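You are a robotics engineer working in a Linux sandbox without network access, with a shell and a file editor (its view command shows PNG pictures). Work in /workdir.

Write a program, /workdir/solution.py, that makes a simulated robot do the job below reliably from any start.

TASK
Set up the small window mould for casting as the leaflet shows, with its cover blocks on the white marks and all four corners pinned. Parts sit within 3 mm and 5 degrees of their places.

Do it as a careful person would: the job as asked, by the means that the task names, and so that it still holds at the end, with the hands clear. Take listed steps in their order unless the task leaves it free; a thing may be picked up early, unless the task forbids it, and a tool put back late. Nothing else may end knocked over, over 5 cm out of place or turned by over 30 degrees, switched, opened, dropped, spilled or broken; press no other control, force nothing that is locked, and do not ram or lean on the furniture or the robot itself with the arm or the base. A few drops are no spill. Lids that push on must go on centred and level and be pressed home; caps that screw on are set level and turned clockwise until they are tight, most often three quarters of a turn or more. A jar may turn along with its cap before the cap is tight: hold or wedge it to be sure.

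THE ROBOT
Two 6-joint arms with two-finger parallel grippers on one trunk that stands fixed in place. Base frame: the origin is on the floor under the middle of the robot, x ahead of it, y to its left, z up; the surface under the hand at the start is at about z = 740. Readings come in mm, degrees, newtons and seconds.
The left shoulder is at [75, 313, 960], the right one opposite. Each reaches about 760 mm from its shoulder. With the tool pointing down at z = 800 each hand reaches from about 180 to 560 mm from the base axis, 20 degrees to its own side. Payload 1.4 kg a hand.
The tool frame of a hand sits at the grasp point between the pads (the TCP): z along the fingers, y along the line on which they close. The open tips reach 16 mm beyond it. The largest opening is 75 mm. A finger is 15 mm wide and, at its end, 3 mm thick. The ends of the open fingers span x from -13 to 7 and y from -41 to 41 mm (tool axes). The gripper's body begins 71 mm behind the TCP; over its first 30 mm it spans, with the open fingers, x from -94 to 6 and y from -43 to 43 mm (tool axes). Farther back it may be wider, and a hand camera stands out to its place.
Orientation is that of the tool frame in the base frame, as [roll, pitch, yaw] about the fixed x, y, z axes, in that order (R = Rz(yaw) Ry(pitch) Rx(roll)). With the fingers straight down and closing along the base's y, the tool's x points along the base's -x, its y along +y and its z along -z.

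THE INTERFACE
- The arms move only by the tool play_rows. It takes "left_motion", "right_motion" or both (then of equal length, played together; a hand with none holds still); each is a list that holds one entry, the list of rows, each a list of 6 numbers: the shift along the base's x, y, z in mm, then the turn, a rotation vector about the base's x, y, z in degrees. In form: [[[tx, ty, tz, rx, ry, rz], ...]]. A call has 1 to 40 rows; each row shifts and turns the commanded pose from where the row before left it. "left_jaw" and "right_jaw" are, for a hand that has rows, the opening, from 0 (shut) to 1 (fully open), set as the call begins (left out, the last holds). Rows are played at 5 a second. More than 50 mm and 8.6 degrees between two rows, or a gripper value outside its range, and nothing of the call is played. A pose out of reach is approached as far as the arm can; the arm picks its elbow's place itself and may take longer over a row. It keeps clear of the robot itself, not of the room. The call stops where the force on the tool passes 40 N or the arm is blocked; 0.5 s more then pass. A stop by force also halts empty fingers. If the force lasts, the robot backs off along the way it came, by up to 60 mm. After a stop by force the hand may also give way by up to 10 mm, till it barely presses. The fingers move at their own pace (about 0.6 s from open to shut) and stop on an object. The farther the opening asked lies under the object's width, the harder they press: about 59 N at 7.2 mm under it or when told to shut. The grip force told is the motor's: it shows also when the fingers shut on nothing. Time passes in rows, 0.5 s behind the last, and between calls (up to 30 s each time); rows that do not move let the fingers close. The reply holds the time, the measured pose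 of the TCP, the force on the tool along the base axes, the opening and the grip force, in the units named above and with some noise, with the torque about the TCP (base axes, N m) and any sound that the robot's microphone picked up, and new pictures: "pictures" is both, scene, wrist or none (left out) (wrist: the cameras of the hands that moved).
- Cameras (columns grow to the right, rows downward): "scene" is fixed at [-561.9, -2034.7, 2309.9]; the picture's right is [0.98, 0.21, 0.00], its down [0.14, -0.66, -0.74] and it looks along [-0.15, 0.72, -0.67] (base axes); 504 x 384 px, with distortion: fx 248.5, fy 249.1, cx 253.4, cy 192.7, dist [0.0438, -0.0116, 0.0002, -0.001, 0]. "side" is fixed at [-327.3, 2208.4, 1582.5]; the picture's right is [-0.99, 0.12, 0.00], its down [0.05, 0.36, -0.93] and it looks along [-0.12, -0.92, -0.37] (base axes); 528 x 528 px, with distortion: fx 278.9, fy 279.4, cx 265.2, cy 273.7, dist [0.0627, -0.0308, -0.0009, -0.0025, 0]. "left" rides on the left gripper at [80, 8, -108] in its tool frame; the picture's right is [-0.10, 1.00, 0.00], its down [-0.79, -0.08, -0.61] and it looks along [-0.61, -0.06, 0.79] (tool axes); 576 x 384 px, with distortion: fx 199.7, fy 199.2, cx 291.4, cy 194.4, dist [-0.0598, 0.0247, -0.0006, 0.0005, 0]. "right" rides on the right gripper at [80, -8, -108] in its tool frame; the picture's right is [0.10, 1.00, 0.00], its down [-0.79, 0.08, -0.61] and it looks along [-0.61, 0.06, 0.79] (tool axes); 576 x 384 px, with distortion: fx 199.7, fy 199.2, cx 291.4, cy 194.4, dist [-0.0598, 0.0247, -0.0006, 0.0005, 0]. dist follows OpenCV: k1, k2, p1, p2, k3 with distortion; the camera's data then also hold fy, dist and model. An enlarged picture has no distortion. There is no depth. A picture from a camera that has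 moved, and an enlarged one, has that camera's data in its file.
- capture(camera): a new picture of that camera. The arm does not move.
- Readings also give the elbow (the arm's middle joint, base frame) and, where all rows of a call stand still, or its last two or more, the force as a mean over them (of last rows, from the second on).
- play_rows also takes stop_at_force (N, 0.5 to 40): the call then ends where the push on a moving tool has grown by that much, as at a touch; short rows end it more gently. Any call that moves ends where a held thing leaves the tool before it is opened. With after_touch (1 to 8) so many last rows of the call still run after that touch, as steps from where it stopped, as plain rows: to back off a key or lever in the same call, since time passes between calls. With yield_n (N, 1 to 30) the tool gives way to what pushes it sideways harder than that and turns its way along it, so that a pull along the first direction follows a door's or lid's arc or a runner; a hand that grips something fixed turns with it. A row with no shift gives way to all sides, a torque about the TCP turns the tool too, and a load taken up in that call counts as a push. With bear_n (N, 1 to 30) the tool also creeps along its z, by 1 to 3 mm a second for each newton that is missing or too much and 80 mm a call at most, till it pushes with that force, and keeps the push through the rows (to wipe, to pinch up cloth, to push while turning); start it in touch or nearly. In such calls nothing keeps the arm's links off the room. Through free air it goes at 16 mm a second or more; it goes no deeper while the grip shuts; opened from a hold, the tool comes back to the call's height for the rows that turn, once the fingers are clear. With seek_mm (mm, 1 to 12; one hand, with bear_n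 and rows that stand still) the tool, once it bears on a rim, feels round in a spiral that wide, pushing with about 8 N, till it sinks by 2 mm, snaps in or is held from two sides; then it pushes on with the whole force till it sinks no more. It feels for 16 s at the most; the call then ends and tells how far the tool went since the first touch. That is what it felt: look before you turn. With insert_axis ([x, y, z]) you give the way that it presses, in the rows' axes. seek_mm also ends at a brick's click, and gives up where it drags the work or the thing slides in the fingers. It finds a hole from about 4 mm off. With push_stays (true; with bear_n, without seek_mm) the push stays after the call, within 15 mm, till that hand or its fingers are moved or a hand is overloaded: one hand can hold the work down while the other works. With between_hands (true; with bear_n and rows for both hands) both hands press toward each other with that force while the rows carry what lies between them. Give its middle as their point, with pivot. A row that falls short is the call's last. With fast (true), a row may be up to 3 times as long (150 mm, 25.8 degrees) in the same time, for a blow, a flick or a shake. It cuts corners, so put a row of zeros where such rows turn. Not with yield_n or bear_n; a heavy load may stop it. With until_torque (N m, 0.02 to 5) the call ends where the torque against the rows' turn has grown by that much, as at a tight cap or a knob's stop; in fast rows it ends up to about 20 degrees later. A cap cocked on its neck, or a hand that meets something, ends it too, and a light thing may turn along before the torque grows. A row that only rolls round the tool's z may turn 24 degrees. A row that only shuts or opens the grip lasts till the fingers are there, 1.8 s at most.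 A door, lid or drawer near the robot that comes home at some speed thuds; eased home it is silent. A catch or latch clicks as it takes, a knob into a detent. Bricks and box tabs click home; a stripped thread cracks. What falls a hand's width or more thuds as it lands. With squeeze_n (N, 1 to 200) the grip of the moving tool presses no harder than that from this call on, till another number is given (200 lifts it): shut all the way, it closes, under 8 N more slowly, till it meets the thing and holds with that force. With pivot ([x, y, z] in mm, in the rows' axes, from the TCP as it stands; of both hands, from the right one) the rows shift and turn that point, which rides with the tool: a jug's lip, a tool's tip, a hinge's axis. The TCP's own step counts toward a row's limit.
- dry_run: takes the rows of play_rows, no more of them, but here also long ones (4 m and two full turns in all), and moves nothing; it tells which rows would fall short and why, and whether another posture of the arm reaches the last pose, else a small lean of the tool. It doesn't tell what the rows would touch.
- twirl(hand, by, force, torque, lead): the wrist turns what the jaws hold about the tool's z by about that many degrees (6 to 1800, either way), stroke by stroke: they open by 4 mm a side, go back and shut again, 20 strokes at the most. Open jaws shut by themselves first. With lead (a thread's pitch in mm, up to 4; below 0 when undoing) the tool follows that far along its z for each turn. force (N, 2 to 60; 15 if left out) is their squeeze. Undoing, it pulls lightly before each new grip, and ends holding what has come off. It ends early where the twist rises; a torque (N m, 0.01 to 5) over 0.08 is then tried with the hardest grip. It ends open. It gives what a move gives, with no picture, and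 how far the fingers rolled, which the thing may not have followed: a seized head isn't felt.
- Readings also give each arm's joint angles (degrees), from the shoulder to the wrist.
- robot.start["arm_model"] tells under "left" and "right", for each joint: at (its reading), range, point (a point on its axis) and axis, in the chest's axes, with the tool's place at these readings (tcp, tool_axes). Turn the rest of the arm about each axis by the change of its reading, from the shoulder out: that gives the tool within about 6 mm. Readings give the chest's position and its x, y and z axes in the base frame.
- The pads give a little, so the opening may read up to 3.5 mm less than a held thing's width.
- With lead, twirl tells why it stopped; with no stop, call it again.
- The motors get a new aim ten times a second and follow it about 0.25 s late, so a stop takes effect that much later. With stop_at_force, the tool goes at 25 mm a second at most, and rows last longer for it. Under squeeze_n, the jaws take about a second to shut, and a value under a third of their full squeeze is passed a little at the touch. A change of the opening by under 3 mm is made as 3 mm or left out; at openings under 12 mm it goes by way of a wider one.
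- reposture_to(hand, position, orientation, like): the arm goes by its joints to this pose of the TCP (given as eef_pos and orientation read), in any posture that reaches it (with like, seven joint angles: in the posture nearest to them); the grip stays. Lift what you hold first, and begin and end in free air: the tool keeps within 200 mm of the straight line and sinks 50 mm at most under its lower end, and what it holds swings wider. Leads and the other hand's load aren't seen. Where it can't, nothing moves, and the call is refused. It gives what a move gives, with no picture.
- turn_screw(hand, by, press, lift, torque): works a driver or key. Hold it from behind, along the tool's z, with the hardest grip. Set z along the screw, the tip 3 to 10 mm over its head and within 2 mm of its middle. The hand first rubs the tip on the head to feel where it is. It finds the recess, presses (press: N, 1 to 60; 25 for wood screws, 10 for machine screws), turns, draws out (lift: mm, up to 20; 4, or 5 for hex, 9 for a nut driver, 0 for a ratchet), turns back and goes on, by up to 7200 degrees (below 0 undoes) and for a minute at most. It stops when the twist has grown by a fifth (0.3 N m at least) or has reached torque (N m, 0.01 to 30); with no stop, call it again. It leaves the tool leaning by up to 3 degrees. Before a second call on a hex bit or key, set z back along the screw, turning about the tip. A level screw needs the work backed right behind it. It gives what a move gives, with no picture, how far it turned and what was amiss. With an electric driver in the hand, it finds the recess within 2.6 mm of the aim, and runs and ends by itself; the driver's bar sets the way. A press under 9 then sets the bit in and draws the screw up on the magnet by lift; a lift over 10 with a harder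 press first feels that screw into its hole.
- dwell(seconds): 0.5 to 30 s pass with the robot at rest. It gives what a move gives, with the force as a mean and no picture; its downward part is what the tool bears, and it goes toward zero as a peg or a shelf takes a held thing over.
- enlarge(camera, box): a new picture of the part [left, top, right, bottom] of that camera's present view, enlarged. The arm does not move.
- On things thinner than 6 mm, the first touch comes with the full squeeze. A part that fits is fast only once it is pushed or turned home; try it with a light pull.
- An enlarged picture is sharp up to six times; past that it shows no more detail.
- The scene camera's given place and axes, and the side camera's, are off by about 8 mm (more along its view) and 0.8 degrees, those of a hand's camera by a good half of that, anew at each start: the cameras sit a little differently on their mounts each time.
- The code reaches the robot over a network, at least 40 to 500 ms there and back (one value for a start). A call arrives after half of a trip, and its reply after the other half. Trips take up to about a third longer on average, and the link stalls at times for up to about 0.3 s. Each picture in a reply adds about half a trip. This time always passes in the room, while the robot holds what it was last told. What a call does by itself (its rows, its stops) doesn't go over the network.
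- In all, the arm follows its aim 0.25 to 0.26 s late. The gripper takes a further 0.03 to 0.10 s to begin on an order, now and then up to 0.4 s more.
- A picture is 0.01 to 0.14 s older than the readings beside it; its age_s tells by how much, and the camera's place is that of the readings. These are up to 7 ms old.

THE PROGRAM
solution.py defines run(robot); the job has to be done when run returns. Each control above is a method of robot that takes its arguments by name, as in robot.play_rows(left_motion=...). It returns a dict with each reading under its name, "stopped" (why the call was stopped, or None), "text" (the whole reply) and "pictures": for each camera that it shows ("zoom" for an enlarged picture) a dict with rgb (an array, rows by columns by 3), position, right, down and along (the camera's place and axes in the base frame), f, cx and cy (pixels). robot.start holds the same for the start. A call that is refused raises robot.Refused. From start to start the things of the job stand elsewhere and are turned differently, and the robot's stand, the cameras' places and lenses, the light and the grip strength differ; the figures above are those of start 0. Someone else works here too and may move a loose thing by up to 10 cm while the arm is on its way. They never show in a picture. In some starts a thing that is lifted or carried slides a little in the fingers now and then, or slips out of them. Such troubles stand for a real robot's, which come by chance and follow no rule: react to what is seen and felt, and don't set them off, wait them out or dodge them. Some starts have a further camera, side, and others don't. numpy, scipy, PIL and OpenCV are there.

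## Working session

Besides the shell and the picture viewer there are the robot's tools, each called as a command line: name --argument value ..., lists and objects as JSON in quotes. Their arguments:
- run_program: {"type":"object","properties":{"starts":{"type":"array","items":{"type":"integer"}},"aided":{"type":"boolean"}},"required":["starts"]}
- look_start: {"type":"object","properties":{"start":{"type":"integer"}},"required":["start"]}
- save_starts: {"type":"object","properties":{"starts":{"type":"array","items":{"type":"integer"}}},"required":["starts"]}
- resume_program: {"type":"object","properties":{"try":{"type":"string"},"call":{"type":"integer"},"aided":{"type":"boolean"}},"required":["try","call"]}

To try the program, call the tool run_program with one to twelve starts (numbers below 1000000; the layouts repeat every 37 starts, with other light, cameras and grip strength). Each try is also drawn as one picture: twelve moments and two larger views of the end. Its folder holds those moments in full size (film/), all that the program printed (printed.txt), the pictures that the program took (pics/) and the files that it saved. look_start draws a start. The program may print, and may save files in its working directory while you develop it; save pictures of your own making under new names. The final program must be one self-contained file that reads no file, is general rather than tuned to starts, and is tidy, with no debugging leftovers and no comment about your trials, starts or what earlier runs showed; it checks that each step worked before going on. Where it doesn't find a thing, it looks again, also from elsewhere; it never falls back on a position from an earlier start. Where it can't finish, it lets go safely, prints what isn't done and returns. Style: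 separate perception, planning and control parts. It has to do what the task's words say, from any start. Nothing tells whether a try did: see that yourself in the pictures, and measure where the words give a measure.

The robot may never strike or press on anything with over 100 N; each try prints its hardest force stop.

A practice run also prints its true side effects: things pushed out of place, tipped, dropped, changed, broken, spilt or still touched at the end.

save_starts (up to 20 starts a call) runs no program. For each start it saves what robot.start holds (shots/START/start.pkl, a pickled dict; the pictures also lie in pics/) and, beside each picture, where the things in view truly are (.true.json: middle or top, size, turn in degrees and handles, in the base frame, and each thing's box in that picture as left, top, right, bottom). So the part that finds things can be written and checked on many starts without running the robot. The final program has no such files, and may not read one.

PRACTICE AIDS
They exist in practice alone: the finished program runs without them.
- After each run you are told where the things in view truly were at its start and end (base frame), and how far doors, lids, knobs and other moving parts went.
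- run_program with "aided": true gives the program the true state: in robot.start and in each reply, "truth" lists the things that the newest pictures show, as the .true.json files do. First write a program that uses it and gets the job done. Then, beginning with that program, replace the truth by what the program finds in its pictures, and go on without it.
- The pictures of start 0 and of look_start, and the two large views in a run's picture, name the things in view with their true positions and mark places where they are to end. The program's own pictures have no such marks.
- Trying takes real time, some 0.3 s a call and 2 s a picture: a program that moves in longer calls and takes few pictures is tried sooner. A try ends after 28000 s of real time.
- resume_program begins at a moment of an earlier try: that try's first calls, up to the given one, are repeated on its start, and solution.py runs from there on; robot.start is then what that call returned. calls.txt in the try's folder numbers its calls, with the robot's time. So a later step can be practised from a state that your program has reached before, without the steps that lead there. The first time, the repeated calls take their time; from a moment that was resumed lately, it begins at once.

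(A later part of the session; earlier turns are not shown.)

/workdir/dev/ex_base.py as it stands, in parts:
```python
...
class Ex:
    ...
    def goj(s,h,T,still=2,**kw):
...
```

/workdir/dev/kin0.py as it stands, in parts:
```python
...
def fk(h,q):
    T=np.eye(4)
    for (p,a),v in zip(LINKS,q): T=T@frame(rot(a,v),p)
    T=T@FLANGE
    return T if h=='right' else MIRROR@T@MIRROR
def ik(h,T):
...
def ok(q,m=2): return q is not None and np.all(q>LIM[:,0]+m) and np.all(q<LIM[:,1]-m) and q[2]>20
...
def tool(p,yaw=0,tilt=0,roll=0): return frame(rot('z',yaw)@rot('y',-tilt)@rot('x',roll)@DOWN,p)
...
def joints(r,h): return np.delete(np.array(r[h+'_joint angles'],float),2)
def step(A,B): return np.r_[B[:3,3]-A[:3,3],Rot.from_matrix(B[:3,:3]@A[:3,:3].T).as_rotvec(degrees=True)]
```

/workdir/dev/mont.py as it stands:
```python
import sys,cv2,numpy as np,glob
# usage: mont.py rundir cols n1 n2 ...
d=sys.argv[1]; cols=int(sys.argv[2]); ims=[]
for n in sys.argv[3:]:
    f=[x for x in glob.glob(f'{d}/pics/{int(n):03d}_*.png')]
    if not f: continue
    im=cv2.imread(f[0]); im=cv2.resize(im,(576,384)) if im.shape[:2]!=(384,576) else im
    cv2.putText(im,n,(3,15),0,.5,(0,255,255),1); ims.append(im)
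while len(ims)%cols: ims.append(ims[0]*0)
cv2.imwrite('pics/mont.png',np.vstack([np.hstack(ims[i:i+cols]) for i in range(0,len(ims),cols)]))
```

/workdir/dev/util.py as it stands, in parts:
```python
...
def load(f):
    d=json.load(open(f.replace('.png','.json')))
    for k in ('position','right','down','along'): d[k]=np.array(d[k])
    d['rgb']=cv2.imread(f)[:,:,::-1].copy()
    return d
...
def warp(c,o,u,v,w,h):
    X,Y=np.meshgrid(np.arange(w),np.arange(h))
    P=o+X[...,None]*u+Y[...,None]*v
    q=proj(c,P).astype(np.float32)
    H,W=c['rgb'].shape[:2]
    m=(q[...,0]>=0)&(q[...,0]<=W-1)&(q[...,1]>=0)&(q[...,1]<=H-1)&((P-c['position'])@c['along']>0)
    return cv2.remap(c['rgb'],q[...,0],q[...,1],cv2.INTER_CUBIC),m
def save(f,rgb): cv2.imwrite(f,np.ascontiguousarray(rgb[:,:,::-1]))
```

View /workdir/pics/mont.png

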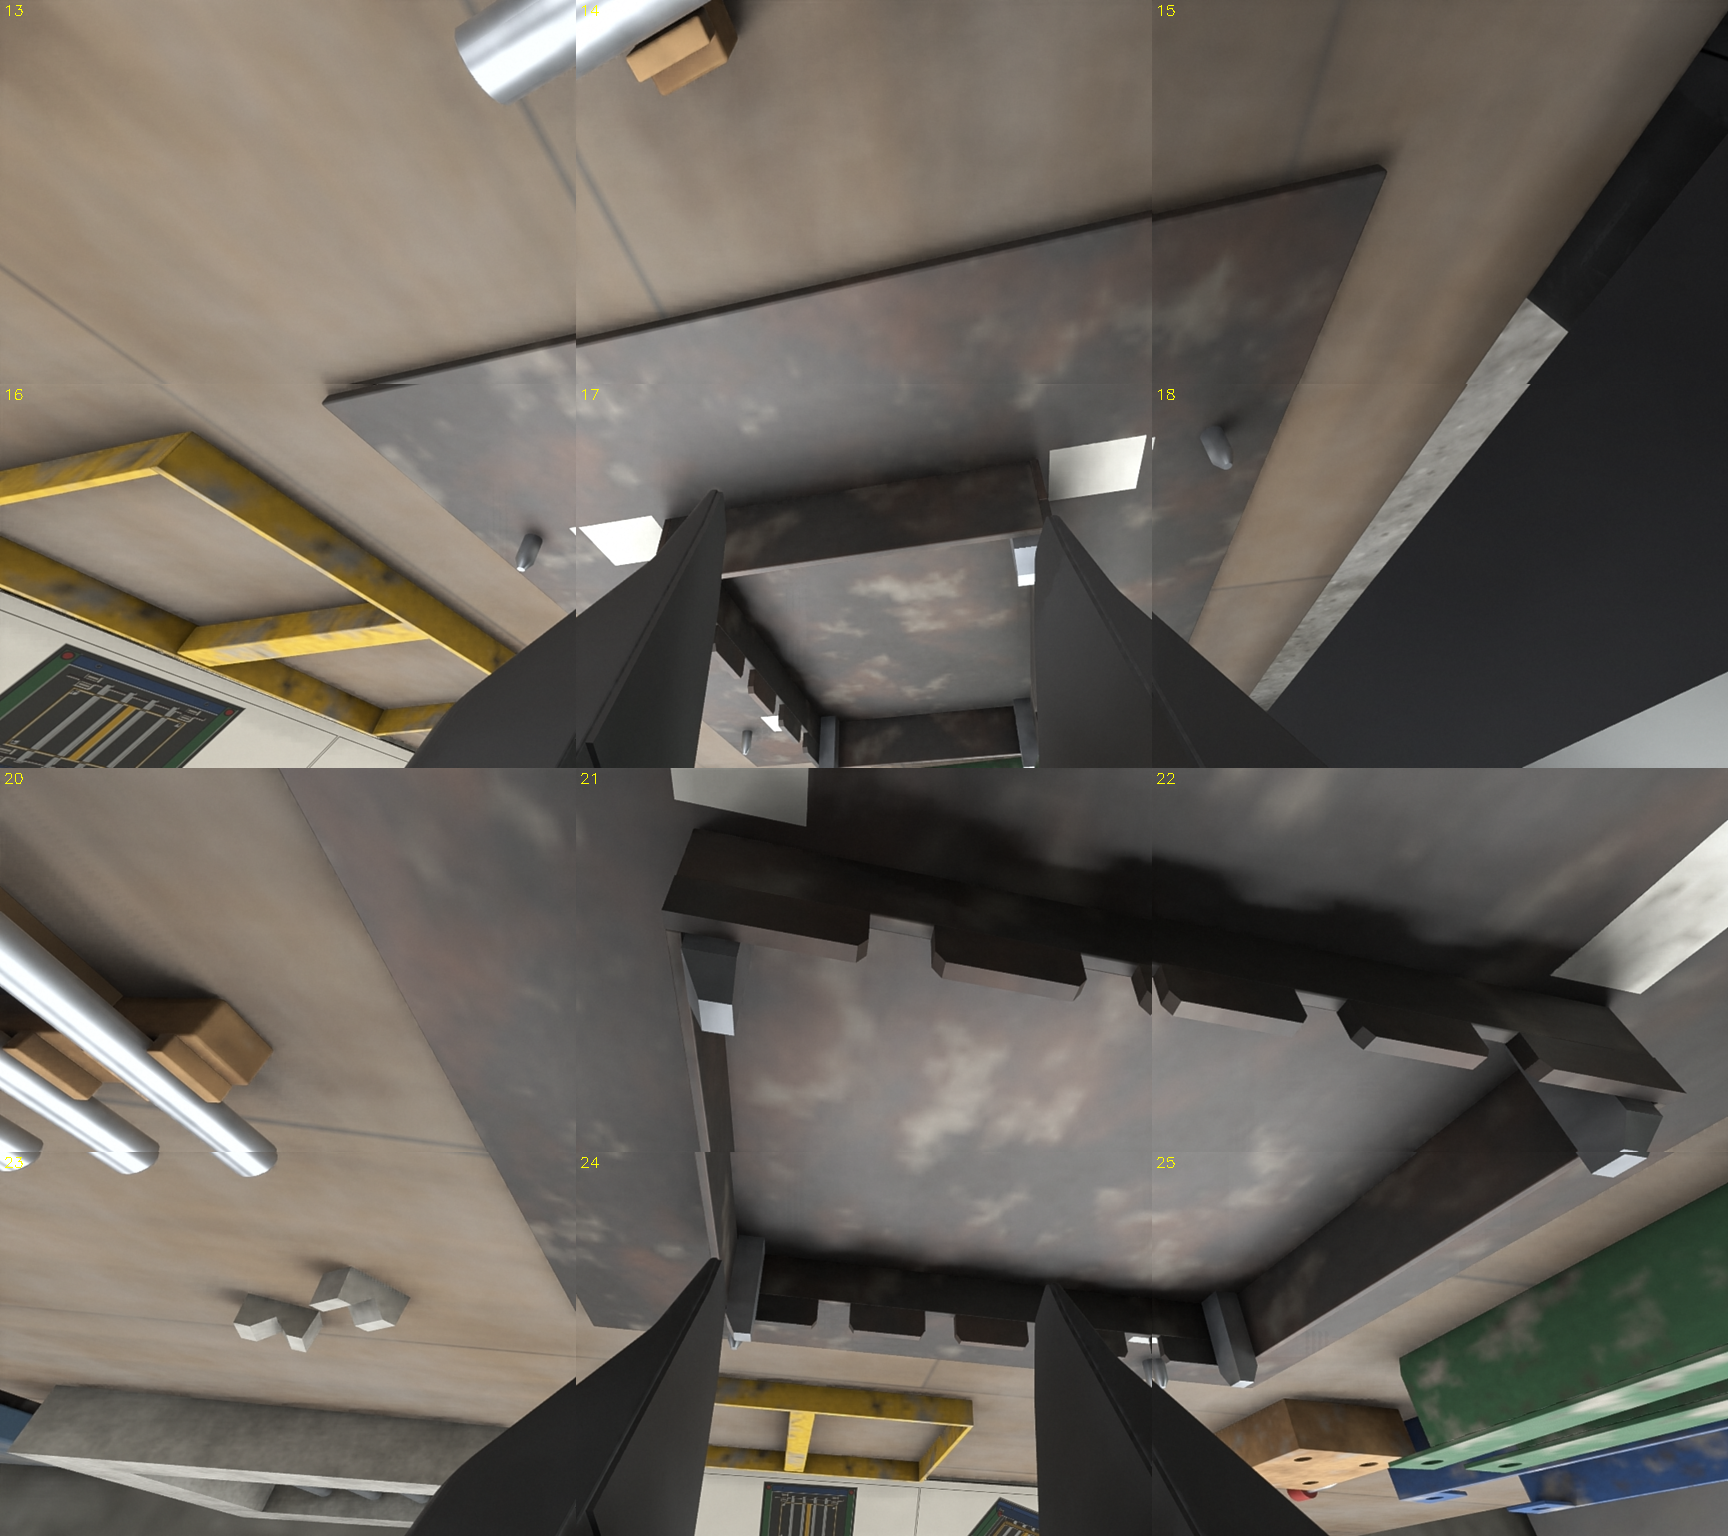

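```bash
cd /workdir; python3 dev/mont.py runs/007_start0 3 2 28 29 33 34 35 41 42 43 48 49 50
```

```text
(no output)
```

View /workdir/pics/mont.png

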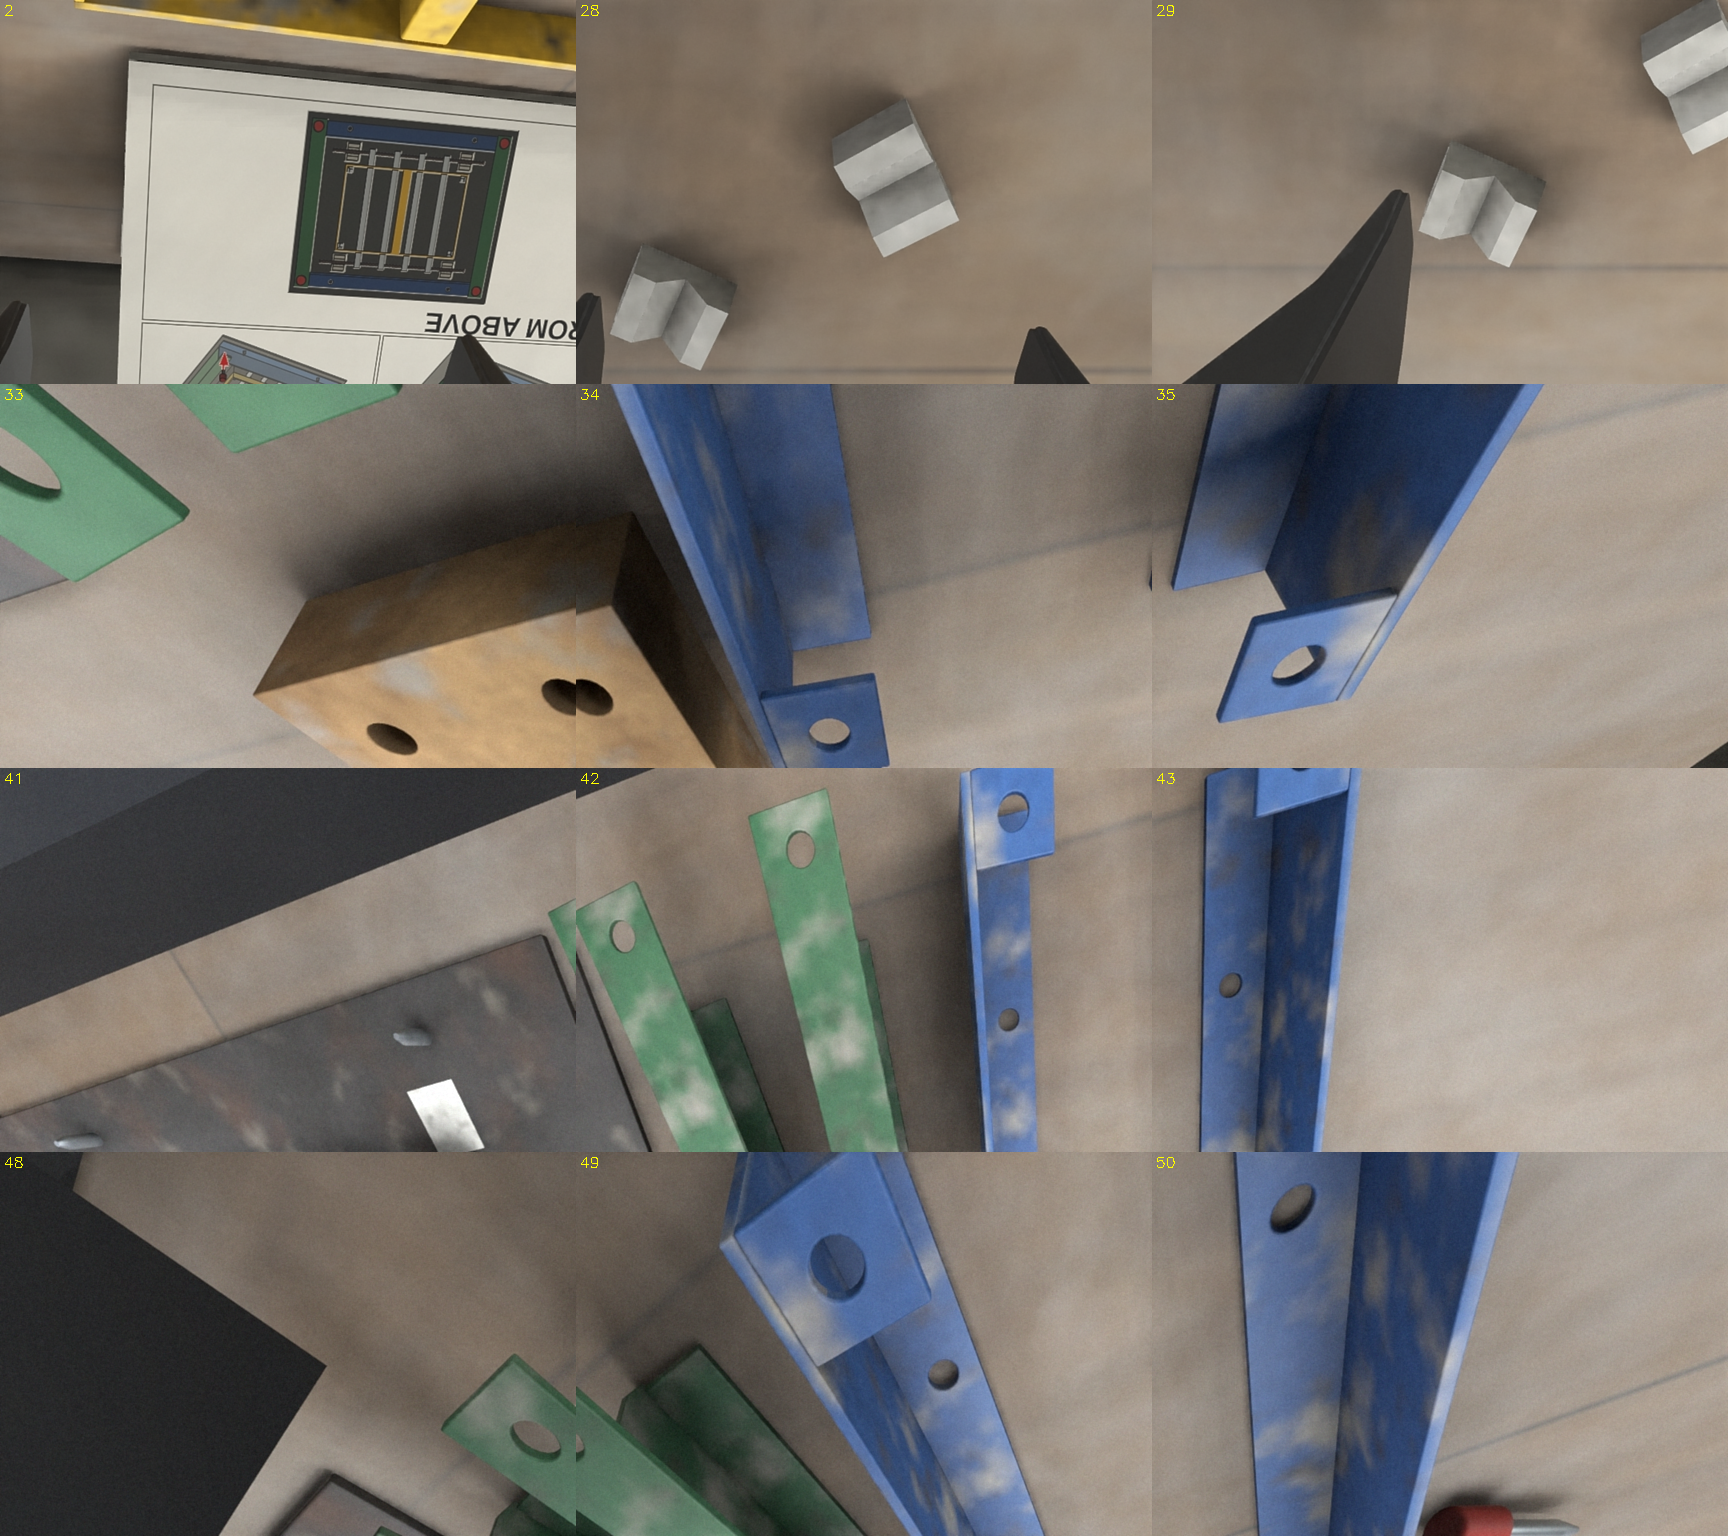

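```bash
cd /workdir; cat > dev/e2.py <<'EOF'
def run(robot):
    e=Ex(robot); rng=np.random.default_rng(1)
    C=np.array([375,130,746.]); data=[]
    home={h:e.cmd[h].copy() for h in e.cmd}
    e.goj('right',tool([300,-250,960]))
    for h in ('left','right'):
        k=0
        while k<22:
            yaw=rng.uniform(-130,100) if h=='left' else rng.uniform(-40,130)
            tilt=rng.uniform(-25,45); roll=rng.uniform(-30,30); d=rng.uniform(110,280)
            T=tool([0,0,0],yaw,tilt,roll); T[:3,3]=C+np.r_[rng.uniform(-50,50,2),0]-T[:3,2]*d
            q=ik(h,T)
            if not ok(q,6) or T[2,3]<850 or (T@[80,0,-108,1])[2]<880 or (T@[80,0,-108,1])[0]<190: continue
            q0=ik(h,e.cmd[h])
            if min(fk(h,q0+(q-q0)*s)[2,3] for s in np.linspace(0,1,9))<845: continue
            k+=1
            r=e.goj(h,T,still=3,pictures='wrist',**{h+'_jaw':1.0 if k<4 else 0.0})
            z=[robot.enlarge(camera=h,box=b)['pictures']['zoom'] for b in ([0,0,288,192],[288,0,576,192])]
            data.append(dict(h=h,cmd=T,r={k:v for k,v in r.items() if k!='pictures'},pics=[r['pictures'][h]]+z))
        if h=='left':
            T=tool([370,150,900],-20,5); e.goj(h,T); q=ik(h,T)
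            for j in range(6):
                for s in [.25]*8+[-.25]*16+[.25]*8:
                    q=q.copy(); q[j]+=s; T=fk(h,q)
                    r=robot.play_rows(left_motion=[[step(e.cmd[h],T).tolist()]],pictures='wrist'); e.cmd[h]=T
                    data.append(dict(h=h,cmd=T,j=j,r={k:v for k,v in r.items() if k!='pictures'},pics=[r['pictures'][h]]))
        e.goj(h,home[h])
    pickle.dump(data,open('data.pkl','wb'))
EOF
cat dev/kin0.py dev/ex_base.py dev/e2.py > solution.py
```

```text
(no output)
```

run_program --starts '[0]'

```text
start 0: the program ran to its end; ended at 343 s after 328 calls; force stops 0; side effects: none; picture: runs/008_start0/film.png
truly, at the start (base frame, mm): cover block middle [469.0, -389.0, 748.0], turned -109.0 degrees; cover block middle [468.0, -134.0, 748.0], turned 119.0 degrees; cover block middle [503.0, -193.0, 748.0], turned 153.0 degrees; cover block middle [374.0, -412.0, 748.0], turned 154.0 degrees; short grille bar middle [259.0, -112.0, 762.0], turned 9.0 degrees; short grille bar middle [265.0, -150.0, 762.0], turned 9.0 degrees; short grille bar middle [271.0, -187.0, 762.0], turned 9.0 degrees; short grille bar middle [277.0, -225.0, 762.0], turned 9.0 degrees; ribbed rod middle [282.0, -262.0, 759.0], turned 9.0 degrees; ribbed rod middle [288.0, -300.0, 759.0], turned 9.0 degrees; core frame middle [613.0, 76.0, 749.0], turned -91.0 degrees; long mould wall middle [363.0, 503.0, 765.0], turned -4.0 degrees; long mould wall middle [369.0, 589.0, 765.0], turned 180.0 degrees; short mould wall middle [326.0, 393.0, 767.0], turned 6.0 degrees; short mould wall middle [320.0, 448.0, 767.0], turned 0.0 degrees; corner pin middle [405.0, 652.0, 749.0], turned -30.0 degrees
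truly, at the end (base frame, mm): cover block middle [469.0, -389.0, 748.0], turned -109.0 degrees; cover block middle [468.0, -134.0, 748.0], turned 119.0 degrees; cover block middle [503.0, -193.0, 748.0], turned 153.0 degrees; cover block middle [374.0, -412.0, 748.0], turned 154.0 degrees; short grille bar middle [259.0, -112.0, 762.0], turned 9.0 degrees; short grille bar middle [265.0, -150.0, 762.0], turned 9.0 degrees; short grille bar middle [271.0, -187.0, 762.0], turned 9.0 degrees; short grille bar middle [277.0, -225.0, 762.0], turned 9.0 degrees; ribbed rod middle [282.0, -262.0, 759.0], turned 9.0 degrees; ribbed rod middle [288.0, -300.0, 759.0], turned 9.0 degrees; core frame middle [613.0, 76.0, 749.0], turned -91.0 degrees; long mould wall middle [363.0, 503.0, 765.0], turned -4.0 degrees; long mould wall middle [369.0, 589.0, 765.0], turned 180.0 degrees; short mould wall middle [326.0, 393.0, 767.0], turned 6.0 degrees; short mould wall middle [320.0, 448.0, 767.0], turned 0.0 degrees; corner pin middle [563.0, 276.0, 749.0], turned 94.0 degrees
254.1 err [-0.6 -0.5 -5.9 -0.1  0.5  0.2] dq [ 0.06  0.29  1.01 -0.91  0.28  0.26] None []
right t 257.4 err [ 1.15 -0.65  3.74 -0.28 -0.86 -0.49] dq [ 0.01 -1.39  1.68 -1.09  0.69  0.51] None []
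right t 260.5 err [-0.28  3.77 -3.04  0.06  0.85  0.46] dq [ 0.35  1.15 -0.92  0.49 -0.34  0.08] None []
right t 264.3 err [ 1.14 -0.24 -2.68 -0.3   0.92 -0.45] dq [-0.29  0.9  -0.91  0.78 -0.19  0.42] None []
right t 268.1 err [ 0.95  0.04  2.96  0.83  0.22 -0.39] dq [-0.28 -0.78  0.59 -0.55 -0.62  0.21] None []
right t 273.1 err [ 1.96  1.54 -2.   -0.47 -0.15  0.51] dq [ 0.09  0.88 -0.77  0.12  0.16 -0.64] None []
right t 277.5 err [ 0.88 -2.94  3.84 -0.45 -0.31 -0.92] dq [-0.06 -0.54 -0.01  0.59  0.67  0.61] None []
right t 279.7 err [-0.27 -0.18  1.94 -0.38 -0.51 -0.28] dq [ 0.26 -0.26  0.02  0.04  0.7   0.37] None []
right t 283.9 err [ 1.25  0.04 -6.09 -0.39  0.56  0.35] dq [-0.3   0.73  0.17 -0.41 -0.5  -0.59] None []
right t 287.5 err [-1.33  2.14  4.    0.11 -0.64 -0.35] dq [ 0.37 -0.   -0.7   0.45  0.65  0.51] None []
right t 291.1 err [-0.96 -1.69 -2.21 -0.69  0.69  0.32] dq [-0.12  0.3  -0.21  0.79 -0.38 -0.28] None []
right t 294.6 err [-1.17 -0.68  4.65 -0.29 -0.77 -0.32] dq [ 0.17 -1.85  2.28 -1.16  0.76  0.38] None []
right t 298.4 err [ 0.3  -1.11 -3.92 -0.25  0.81  0.19] dq [-0.28  0.95 -0.68  0.63 -0.39 -0.3 ] None []
right t 301.6 err [-0.24  0.6  -1.32 -0.26  0.77 -0.25] dq [ 0.02  0.62 -0.56  0.61 -0.12  0.4 ] None []
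right t 304.0 err [-3.15  0.54  4.08 -0.01 -0.66 -0.12] dq [ 0.47 -1.29  1.27 -0.64  0.68  0.36] None []
right t 307.8 err [-2.77  1.86  3.4   0.62 -0.23  0.55] dq [ 0.24 -0.8   0.89 -0.52 -0.4  -0.18] None []
right t 313.2 err [ 0.28 -0.24  3.86  0.58  0.34 -0.56] dq [-0.29 -0.31 -0.45  0.41 -0.51  0.34] None []
right t 316.4 err [-0.71 -0.68 -6.69 -1.3   0.14  0.4 ] dq [ 0.19  1.41 -1.3   0.96  0.63 -0.36] None []
right t 320.0 err [ 0.3  -1.71 -5.75 -0.42  0.8   0.4 ] dq [-0.27  0.81 -0.36  0.31 -0.56 -0.54] None []
right t 324.2 err [-0.48  0.38 -1.72 -0.77  0.53 -0.39] dq [ 0.32  0.66 -0.79  0.91  0.66  0.44] None []
right t 329.2 err [-0.14 -0.1   1.33  0.48  0.24  0.24] dq [-0.22 -0.18  0.08 -0.15 -0.65 -0.19] None []
right t 335.5 err [ 0.47  1.71  5.5  -0.19 -0.32 -0.13] dq [ 0.31 -0.31 -0.94  1.14  0.52  0.19] None []
right t 337.8 err [-2.05 -1.07 -0.21 -0.28 -0.28  0.07] dq [ 0.17 -0.67  0.91 -0.46  0.45  0.03] None []
right t 342.6 err [ 0.   0.2 -5.   0.1  1.  -0.1] dq [-0.28  0.72  0.21 -0.2  -0.6  -0.18] None []
```

```bash
cd /workdir; ls -la runs/008_start0/; df -h /workdir
```

```text
total 211940
drwxr-xr-x 4 agent agent      4096 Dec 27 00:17 .
drwxr-xr-x 8 agent agent      4096 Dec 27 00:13 ..
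-rw-r--r-- 1 agent agent      6843 Jan  1  1970 calls.txt
-rw-r--r-- 1 agent agent 215601669 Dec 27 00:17 data.pkl
drwxr-xr-x 2 agent agent      4096 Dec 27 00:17 film
-rw-r--r-- 1 agent agent   1361539 Jan  1  1970 film.png
drwxr-xr-x 2 agent agent     20480 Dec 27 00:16 pics
-rw-r--r-- 1 agent agent      4972 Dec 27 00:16 printed.txt
-rw-r--r-- 1 agent agent      5860 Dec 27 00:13 solution.py
Filesystem      Size  Used Avail Use% Mounted on
/dev/vda        252G  2.0G   80G   3% /
```

```bash
cd /workdir; cat > dev/a1.py <<'EOF'
import sys; sys.path.insert(0,'dev')
from kin0 import *
from util import *
D=pickle.load(open('runs/008_start0/data.pkl','rb'))
import importlib.util
print(importlib.util.find_spec('matplotlib'),importlib.util.find_spec('numba'))
for j in range(6):
    S=[d for d in D if d.get('j')==j]
    c=np.array([ik('left',d['cmd']) for d in S]); m=np.array([joints(d['r'],'left') for d in S])
    print(j,'cmd',c[:,j]-c[0,j]+.25); print('  rd ',m[:,j]-c[0,j]+.25); print('  others',(m-c)[-1],(m-c)[0])
S=[d for d in D if 'j' not in d]
print(S[1]['r']['text'])
ims=[d['pics'][0]['rgb'] for d in S[:12]]
save('pics/mont.png',np.vstack([np.hstack(ims[i:i+3]) for i in range(0,12,3)]))
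pickle.dump(S,open('dev/views0.pkl','wb'))
EOF
python3 dev/a1.py
```

```text
None None
0 cmd [ 0.25  0.5   0.75  1.    1.25  1.5   1.75  2.    1.75  1.5   1.25  1.    0.75  0.5   0.25 -0.   -0.25 -0.5  -0.75 -1.   -1.25 -1.5  -1.75 -2.   -1.75 -1.5  -1.25 -1.
 -0.75 -0.5  -0.25 -0.  ]
  rd  [-0.16  0.24  0.44  0.64  0.84  1.14  1.34  1.54  1.54  1.44  1.34  1.14  1.04  0.94  0.54  0.24  0.04 -0.16 -0.36 -0.76 -1.06 -1.36 -1.46 -1.96 -1.76 -1.66 -1.46 -1.16
 -1.16 -0.86 -0.56 -0.36]
  others [-0.36 -0.08 -0.19  0.14  0.13  0.16] [-0.41 -0.88  0.81 -0.46  0.53  0.46]
1 cmd [ 0.25  0.5   0.75  1.    1.25  1.5   1.75  2.    1.75  1.5   1.25  1.    0.75  0.5   0.25 -0.   -0.25 -0.5  -0.75 -1.   -1.25 -1.5  -1.75 -2.   -1.75 -1.5  -1.25 -1.
 -0.75 -0.5  -0.25 -0.  ]
  rd  [ 0.02  0.02  0.42  0.62  0.62  1.22  1.22  1.52  1.52  1.52  1.42  1.42  1.42  1.42  1.22  1.12  0.52  0.52  0.42 -0.38 -0.38 -0.58 -0.88 -1.28 -1.28 -1.28 -1.18 -1.18
 -1.18 -1.08 -0.98 -0.58]
  others [-0.06 -0.58  0.21  0.14  0.13 -0.04] [-0.36 -0.23 -0.19  0.14  0.03  0.06]
2 cmd [ 0.25  0.5   0.75  1.    1.25  1.5   1.75  2.    1.75  1.5   1.25  1.    0.75  0.5   0.25  0.   -0.25 -0.5  -0.75 -1.   -1.25 -1.5  -1.75 -2.   -1.75 -1.5  -1.25 -1.
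 -0.75 -0.5  -0.25  0.  ]
  rd  [ 0.11  0.11  0.21  0.41  0.61  1.01  1.51  1.71  1.71  1.71  1.41  1.31  1.01  0.81  0.41 -0.09 -0.09 -0.19 -0.29 -0.69 -0.99 -1.39 -1.69 -1.89 -1.89 -1.89 -1.89 -1.19
 -1.09 -0.99 -0.59 -0.39]
  others [-0.06  0.02 -0.39  0.04  0.03 -0.04] [-0.16 -0.48 -0.14  0.14  0.03 -0.04]
3 cmd [ 0.25  0.5   0.75  1.    1.25  1.5   1.75  2.    1.75  1.5   1.25  1.    0.75  0.5   0.25 -0.   -0.25 -0.5  -0.75 -1.   -1.25 -1.5  -1.75 -2.   -1.75 -1.5  -1.25 -1.
 -0.75 -0.5  -0.25 -0.  ]
  rd  [ 0.04  0.34  0.34  0.74  1.14  1.24  1.74  1.74  1.74  1.64  1.64  1.24  1.24  1.04  0.74  0.44  0.34  0.24  0.14 -0.56 -0.96 -0.96 -1.36 -1.56 -1.66 -1.66 -1.36 -1.36
 -0.66 -0.76 -0.16 -0.26]
  others [-0.06 -0.08 -0.09 -0.26  0.03 -0.04] [-0.06  0.02 -0.09 -0.21  0.03 -0.04]
4 cmd [ 0.25  0.5   0.75  1.    1.25  1.5   1.75  2.    1.75  1.5   1.25  1.    0.75  0.5   0.25  0.   -0.25 -0.5  -0.75 -1.   -1.25 -1.5  -1.75 -2.   -1.75 -1.5  -1.25 -1.
 -0.75 -0.5  -0.25  0.  ]
  rd  [ 0.03  0.13  0.13  0.43  0.73  1.03  1.23  1.43  1.43  1.33  1.33  1.33  0.93  0.93  0.63  0.43  0.23  0.03 -0.17 -0.37 -0.77 -1.07 -1.27 -1.47 -1.47 -1.37 -1.37 -1.17
 -1.27 -0.87 -0.97 -0.67]
  others [-0.06  0.02 -0.09 -0.06 -0.67 -0.04] [-0.16  0.02 -0.09 -0.26 -0.22 -0.14]
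5 cmd [ 0.25  0.5   0.75  1.    1.25  1.5   1.75  2.    1.75  1.5   1.25  1.    0.75  0.5   0.25 -0.   -0.25 -0.5  -0.75 -1.   -1.25 -1.5  -1.75 -2.   -1.75 -1.5  -1.25 -1.
 -0.75 -0.5  -0.25 -0.  ]
  rd  [ 0.06  0.06  0.26  1.06  1.06  1.16  1.16  1.96  1.86  1.76  1.76  1.36  1.36  1.06  0.56  0.36  0.26  0.06 -0.24 -0.64 -0.64 -0.84 -1.34 -1.54 -1.54 -1.44 -1.54 -1.24
 -1.14 -0.74 -0.74 -0.74]
  others [-0.06  0.02 -0.09  0.14 -0.37 -0.74] [-0.06  0.02 -0.09  0.14 -0.67 -0.19]
t: 11.4
left_eef_pos: [315.3, 217.9, 903.8]
left_orientation: [-168.2, 29.5, 126.0]
left_wrist_force: [2.9, -0.3, 0.7]
left_mean force: [2.81, -0.54, 0.46]
left_moment: [0.07, 0.09, 0.04]
left_opening: 74.9
left_gripper_force: 0.1
left_joint angles: [6.2, -2.8, 0.0, 126.0, 45.3, 60.4, -47.8]
left_elbow: [67.0, 298.9, 1223.9]
right_eef_pos: [301.6, -249.6, 958.4]
right_orientation: [179.9, -0.6, 179.9]
right_wrist_force: [2.8, -0.1, 0.5]
right_mean force: [2.13, 0.94, 0.88]
right_moment: [0.02, 0.04, -0.04]
right_opening: 74.9
right_gripper_force: 0.0
right_joint angles: [9.9, 4.7, 0.0, 104.7, 71.2, 89.8, 10.0]
right_elbow: [101.1, -293.0, 1223.1]
left joints allow a turn about the tool's z of: [70.0, -180.0]
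chest position: [-0.1, 0.1, 959.9]
chest axes: [[1.0, 0.0, 0.0], [0.0, 1.0, 0.0], [0.0, 0.0, 1.0]]
```

View /workdir/pics/mont.png

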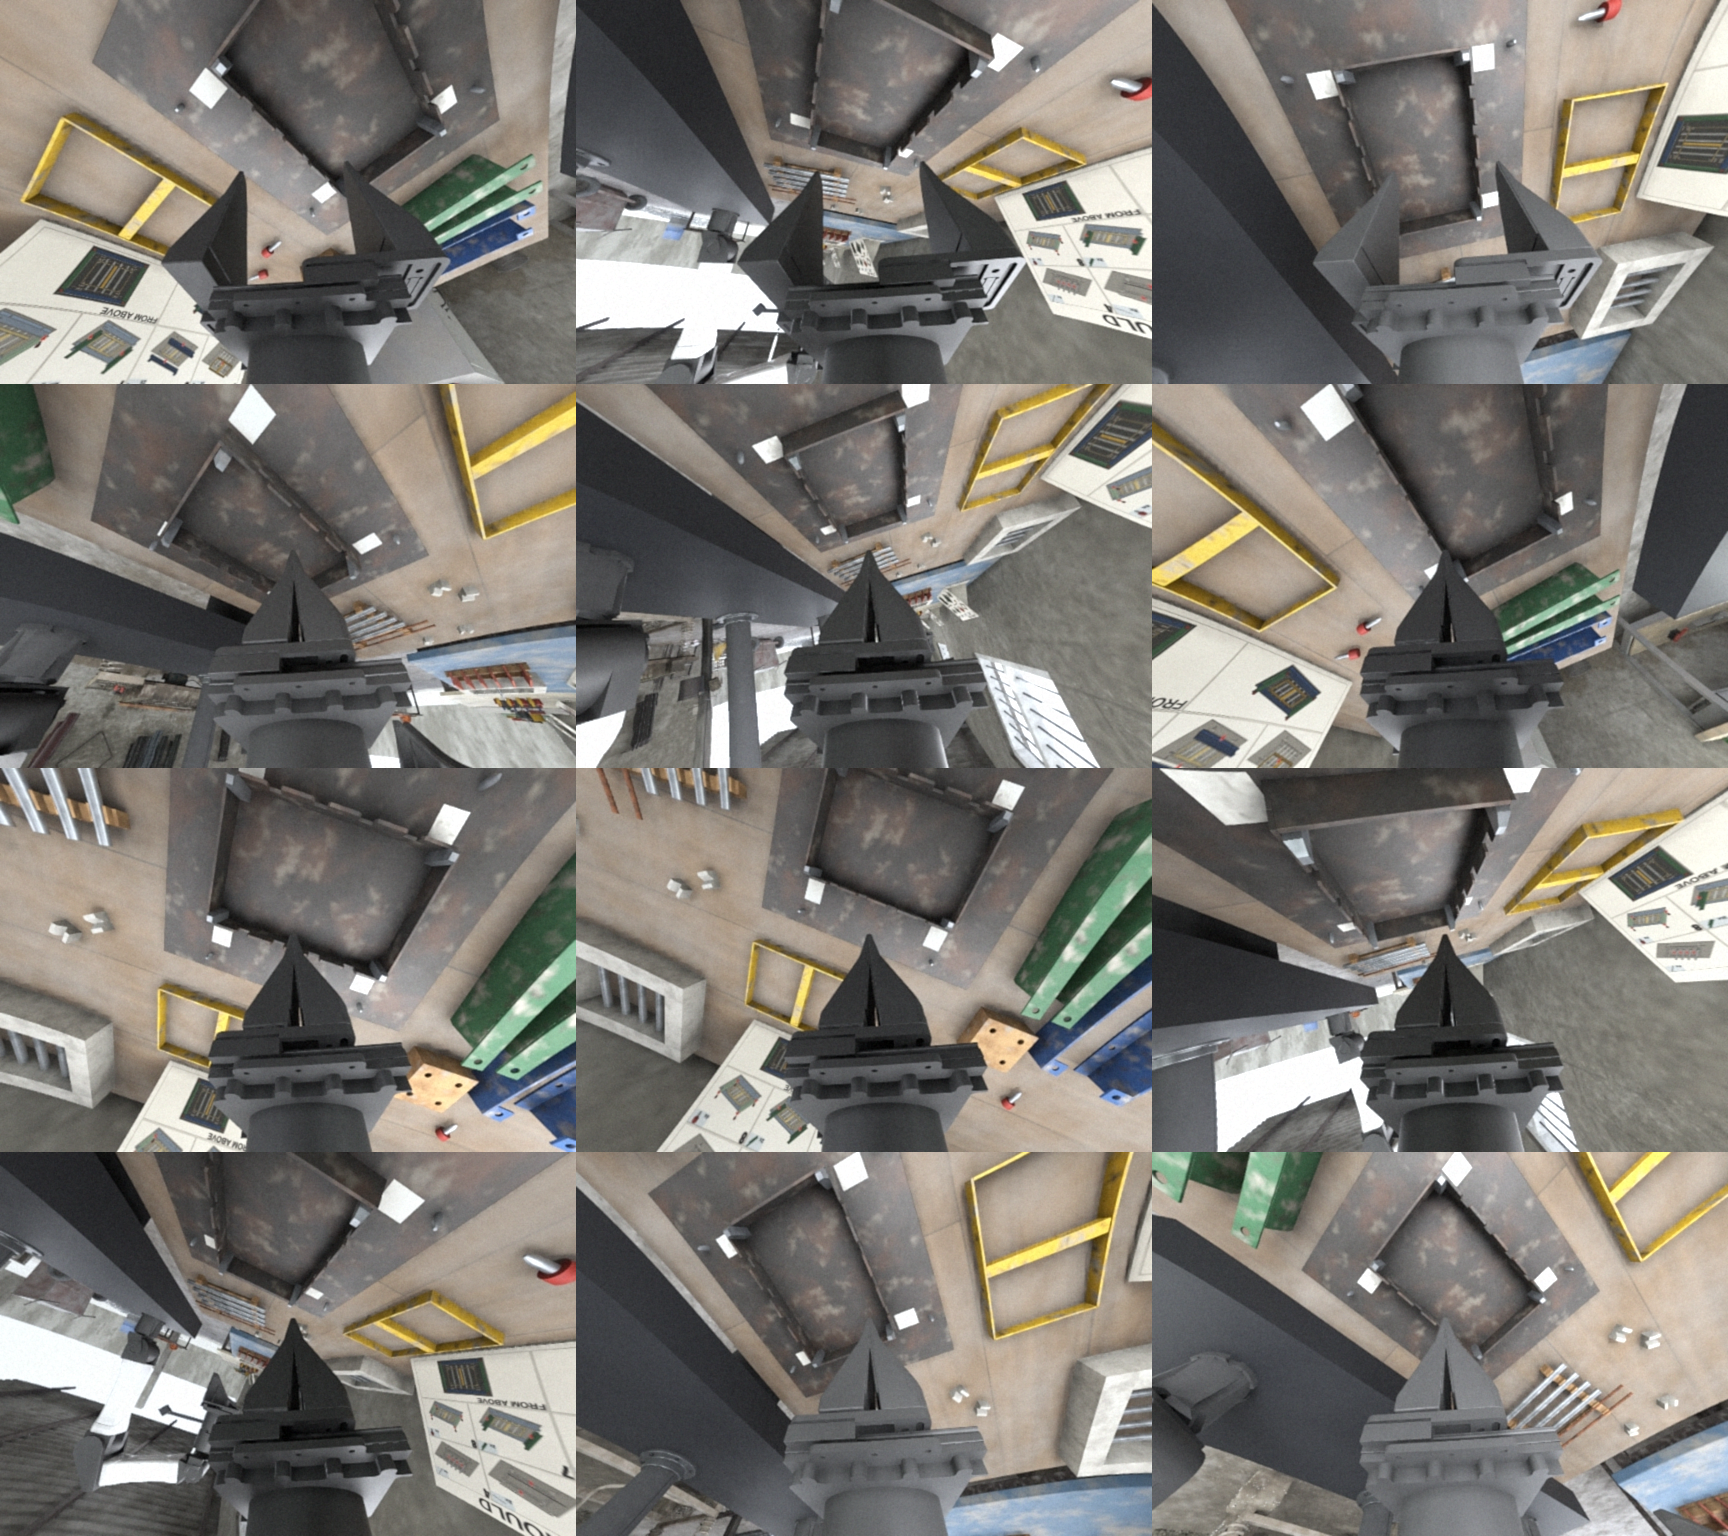

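```bash
cd /workdir; cat > dev/a2.py <<'EOF'
import sys; sys.path.insert(0,'dev')
from kin0 import *
from util import *
c=load('runs/007_start0/pics/002_zoom.png')
src=np.float32([[310,112],[519,131],[486,303],[289,292]])
H=cv2.getPerspectiveTransform(src,np.float32([[20,20],[20+380*2.5,20],[20+380*2.5,20+300*2.5],[20,20+300*2.5]]))
a=cv2.warpPerspective(c['rgb'],H,(1000,800),flags=cv2.INTER_CUBIC)
d=pickle.load(open('shots/3/start.pkl','rb'))['pictures']['right']
im,m=warp(d,np.array([620,330,746.]),np.array([0,-.5,0]),np.array([-.5,0,0]),1000,800)
save('pics/mont.png',np.hstack([a,im]))
EOF
python3 dev/a2.py
```

```text
(no output)
```

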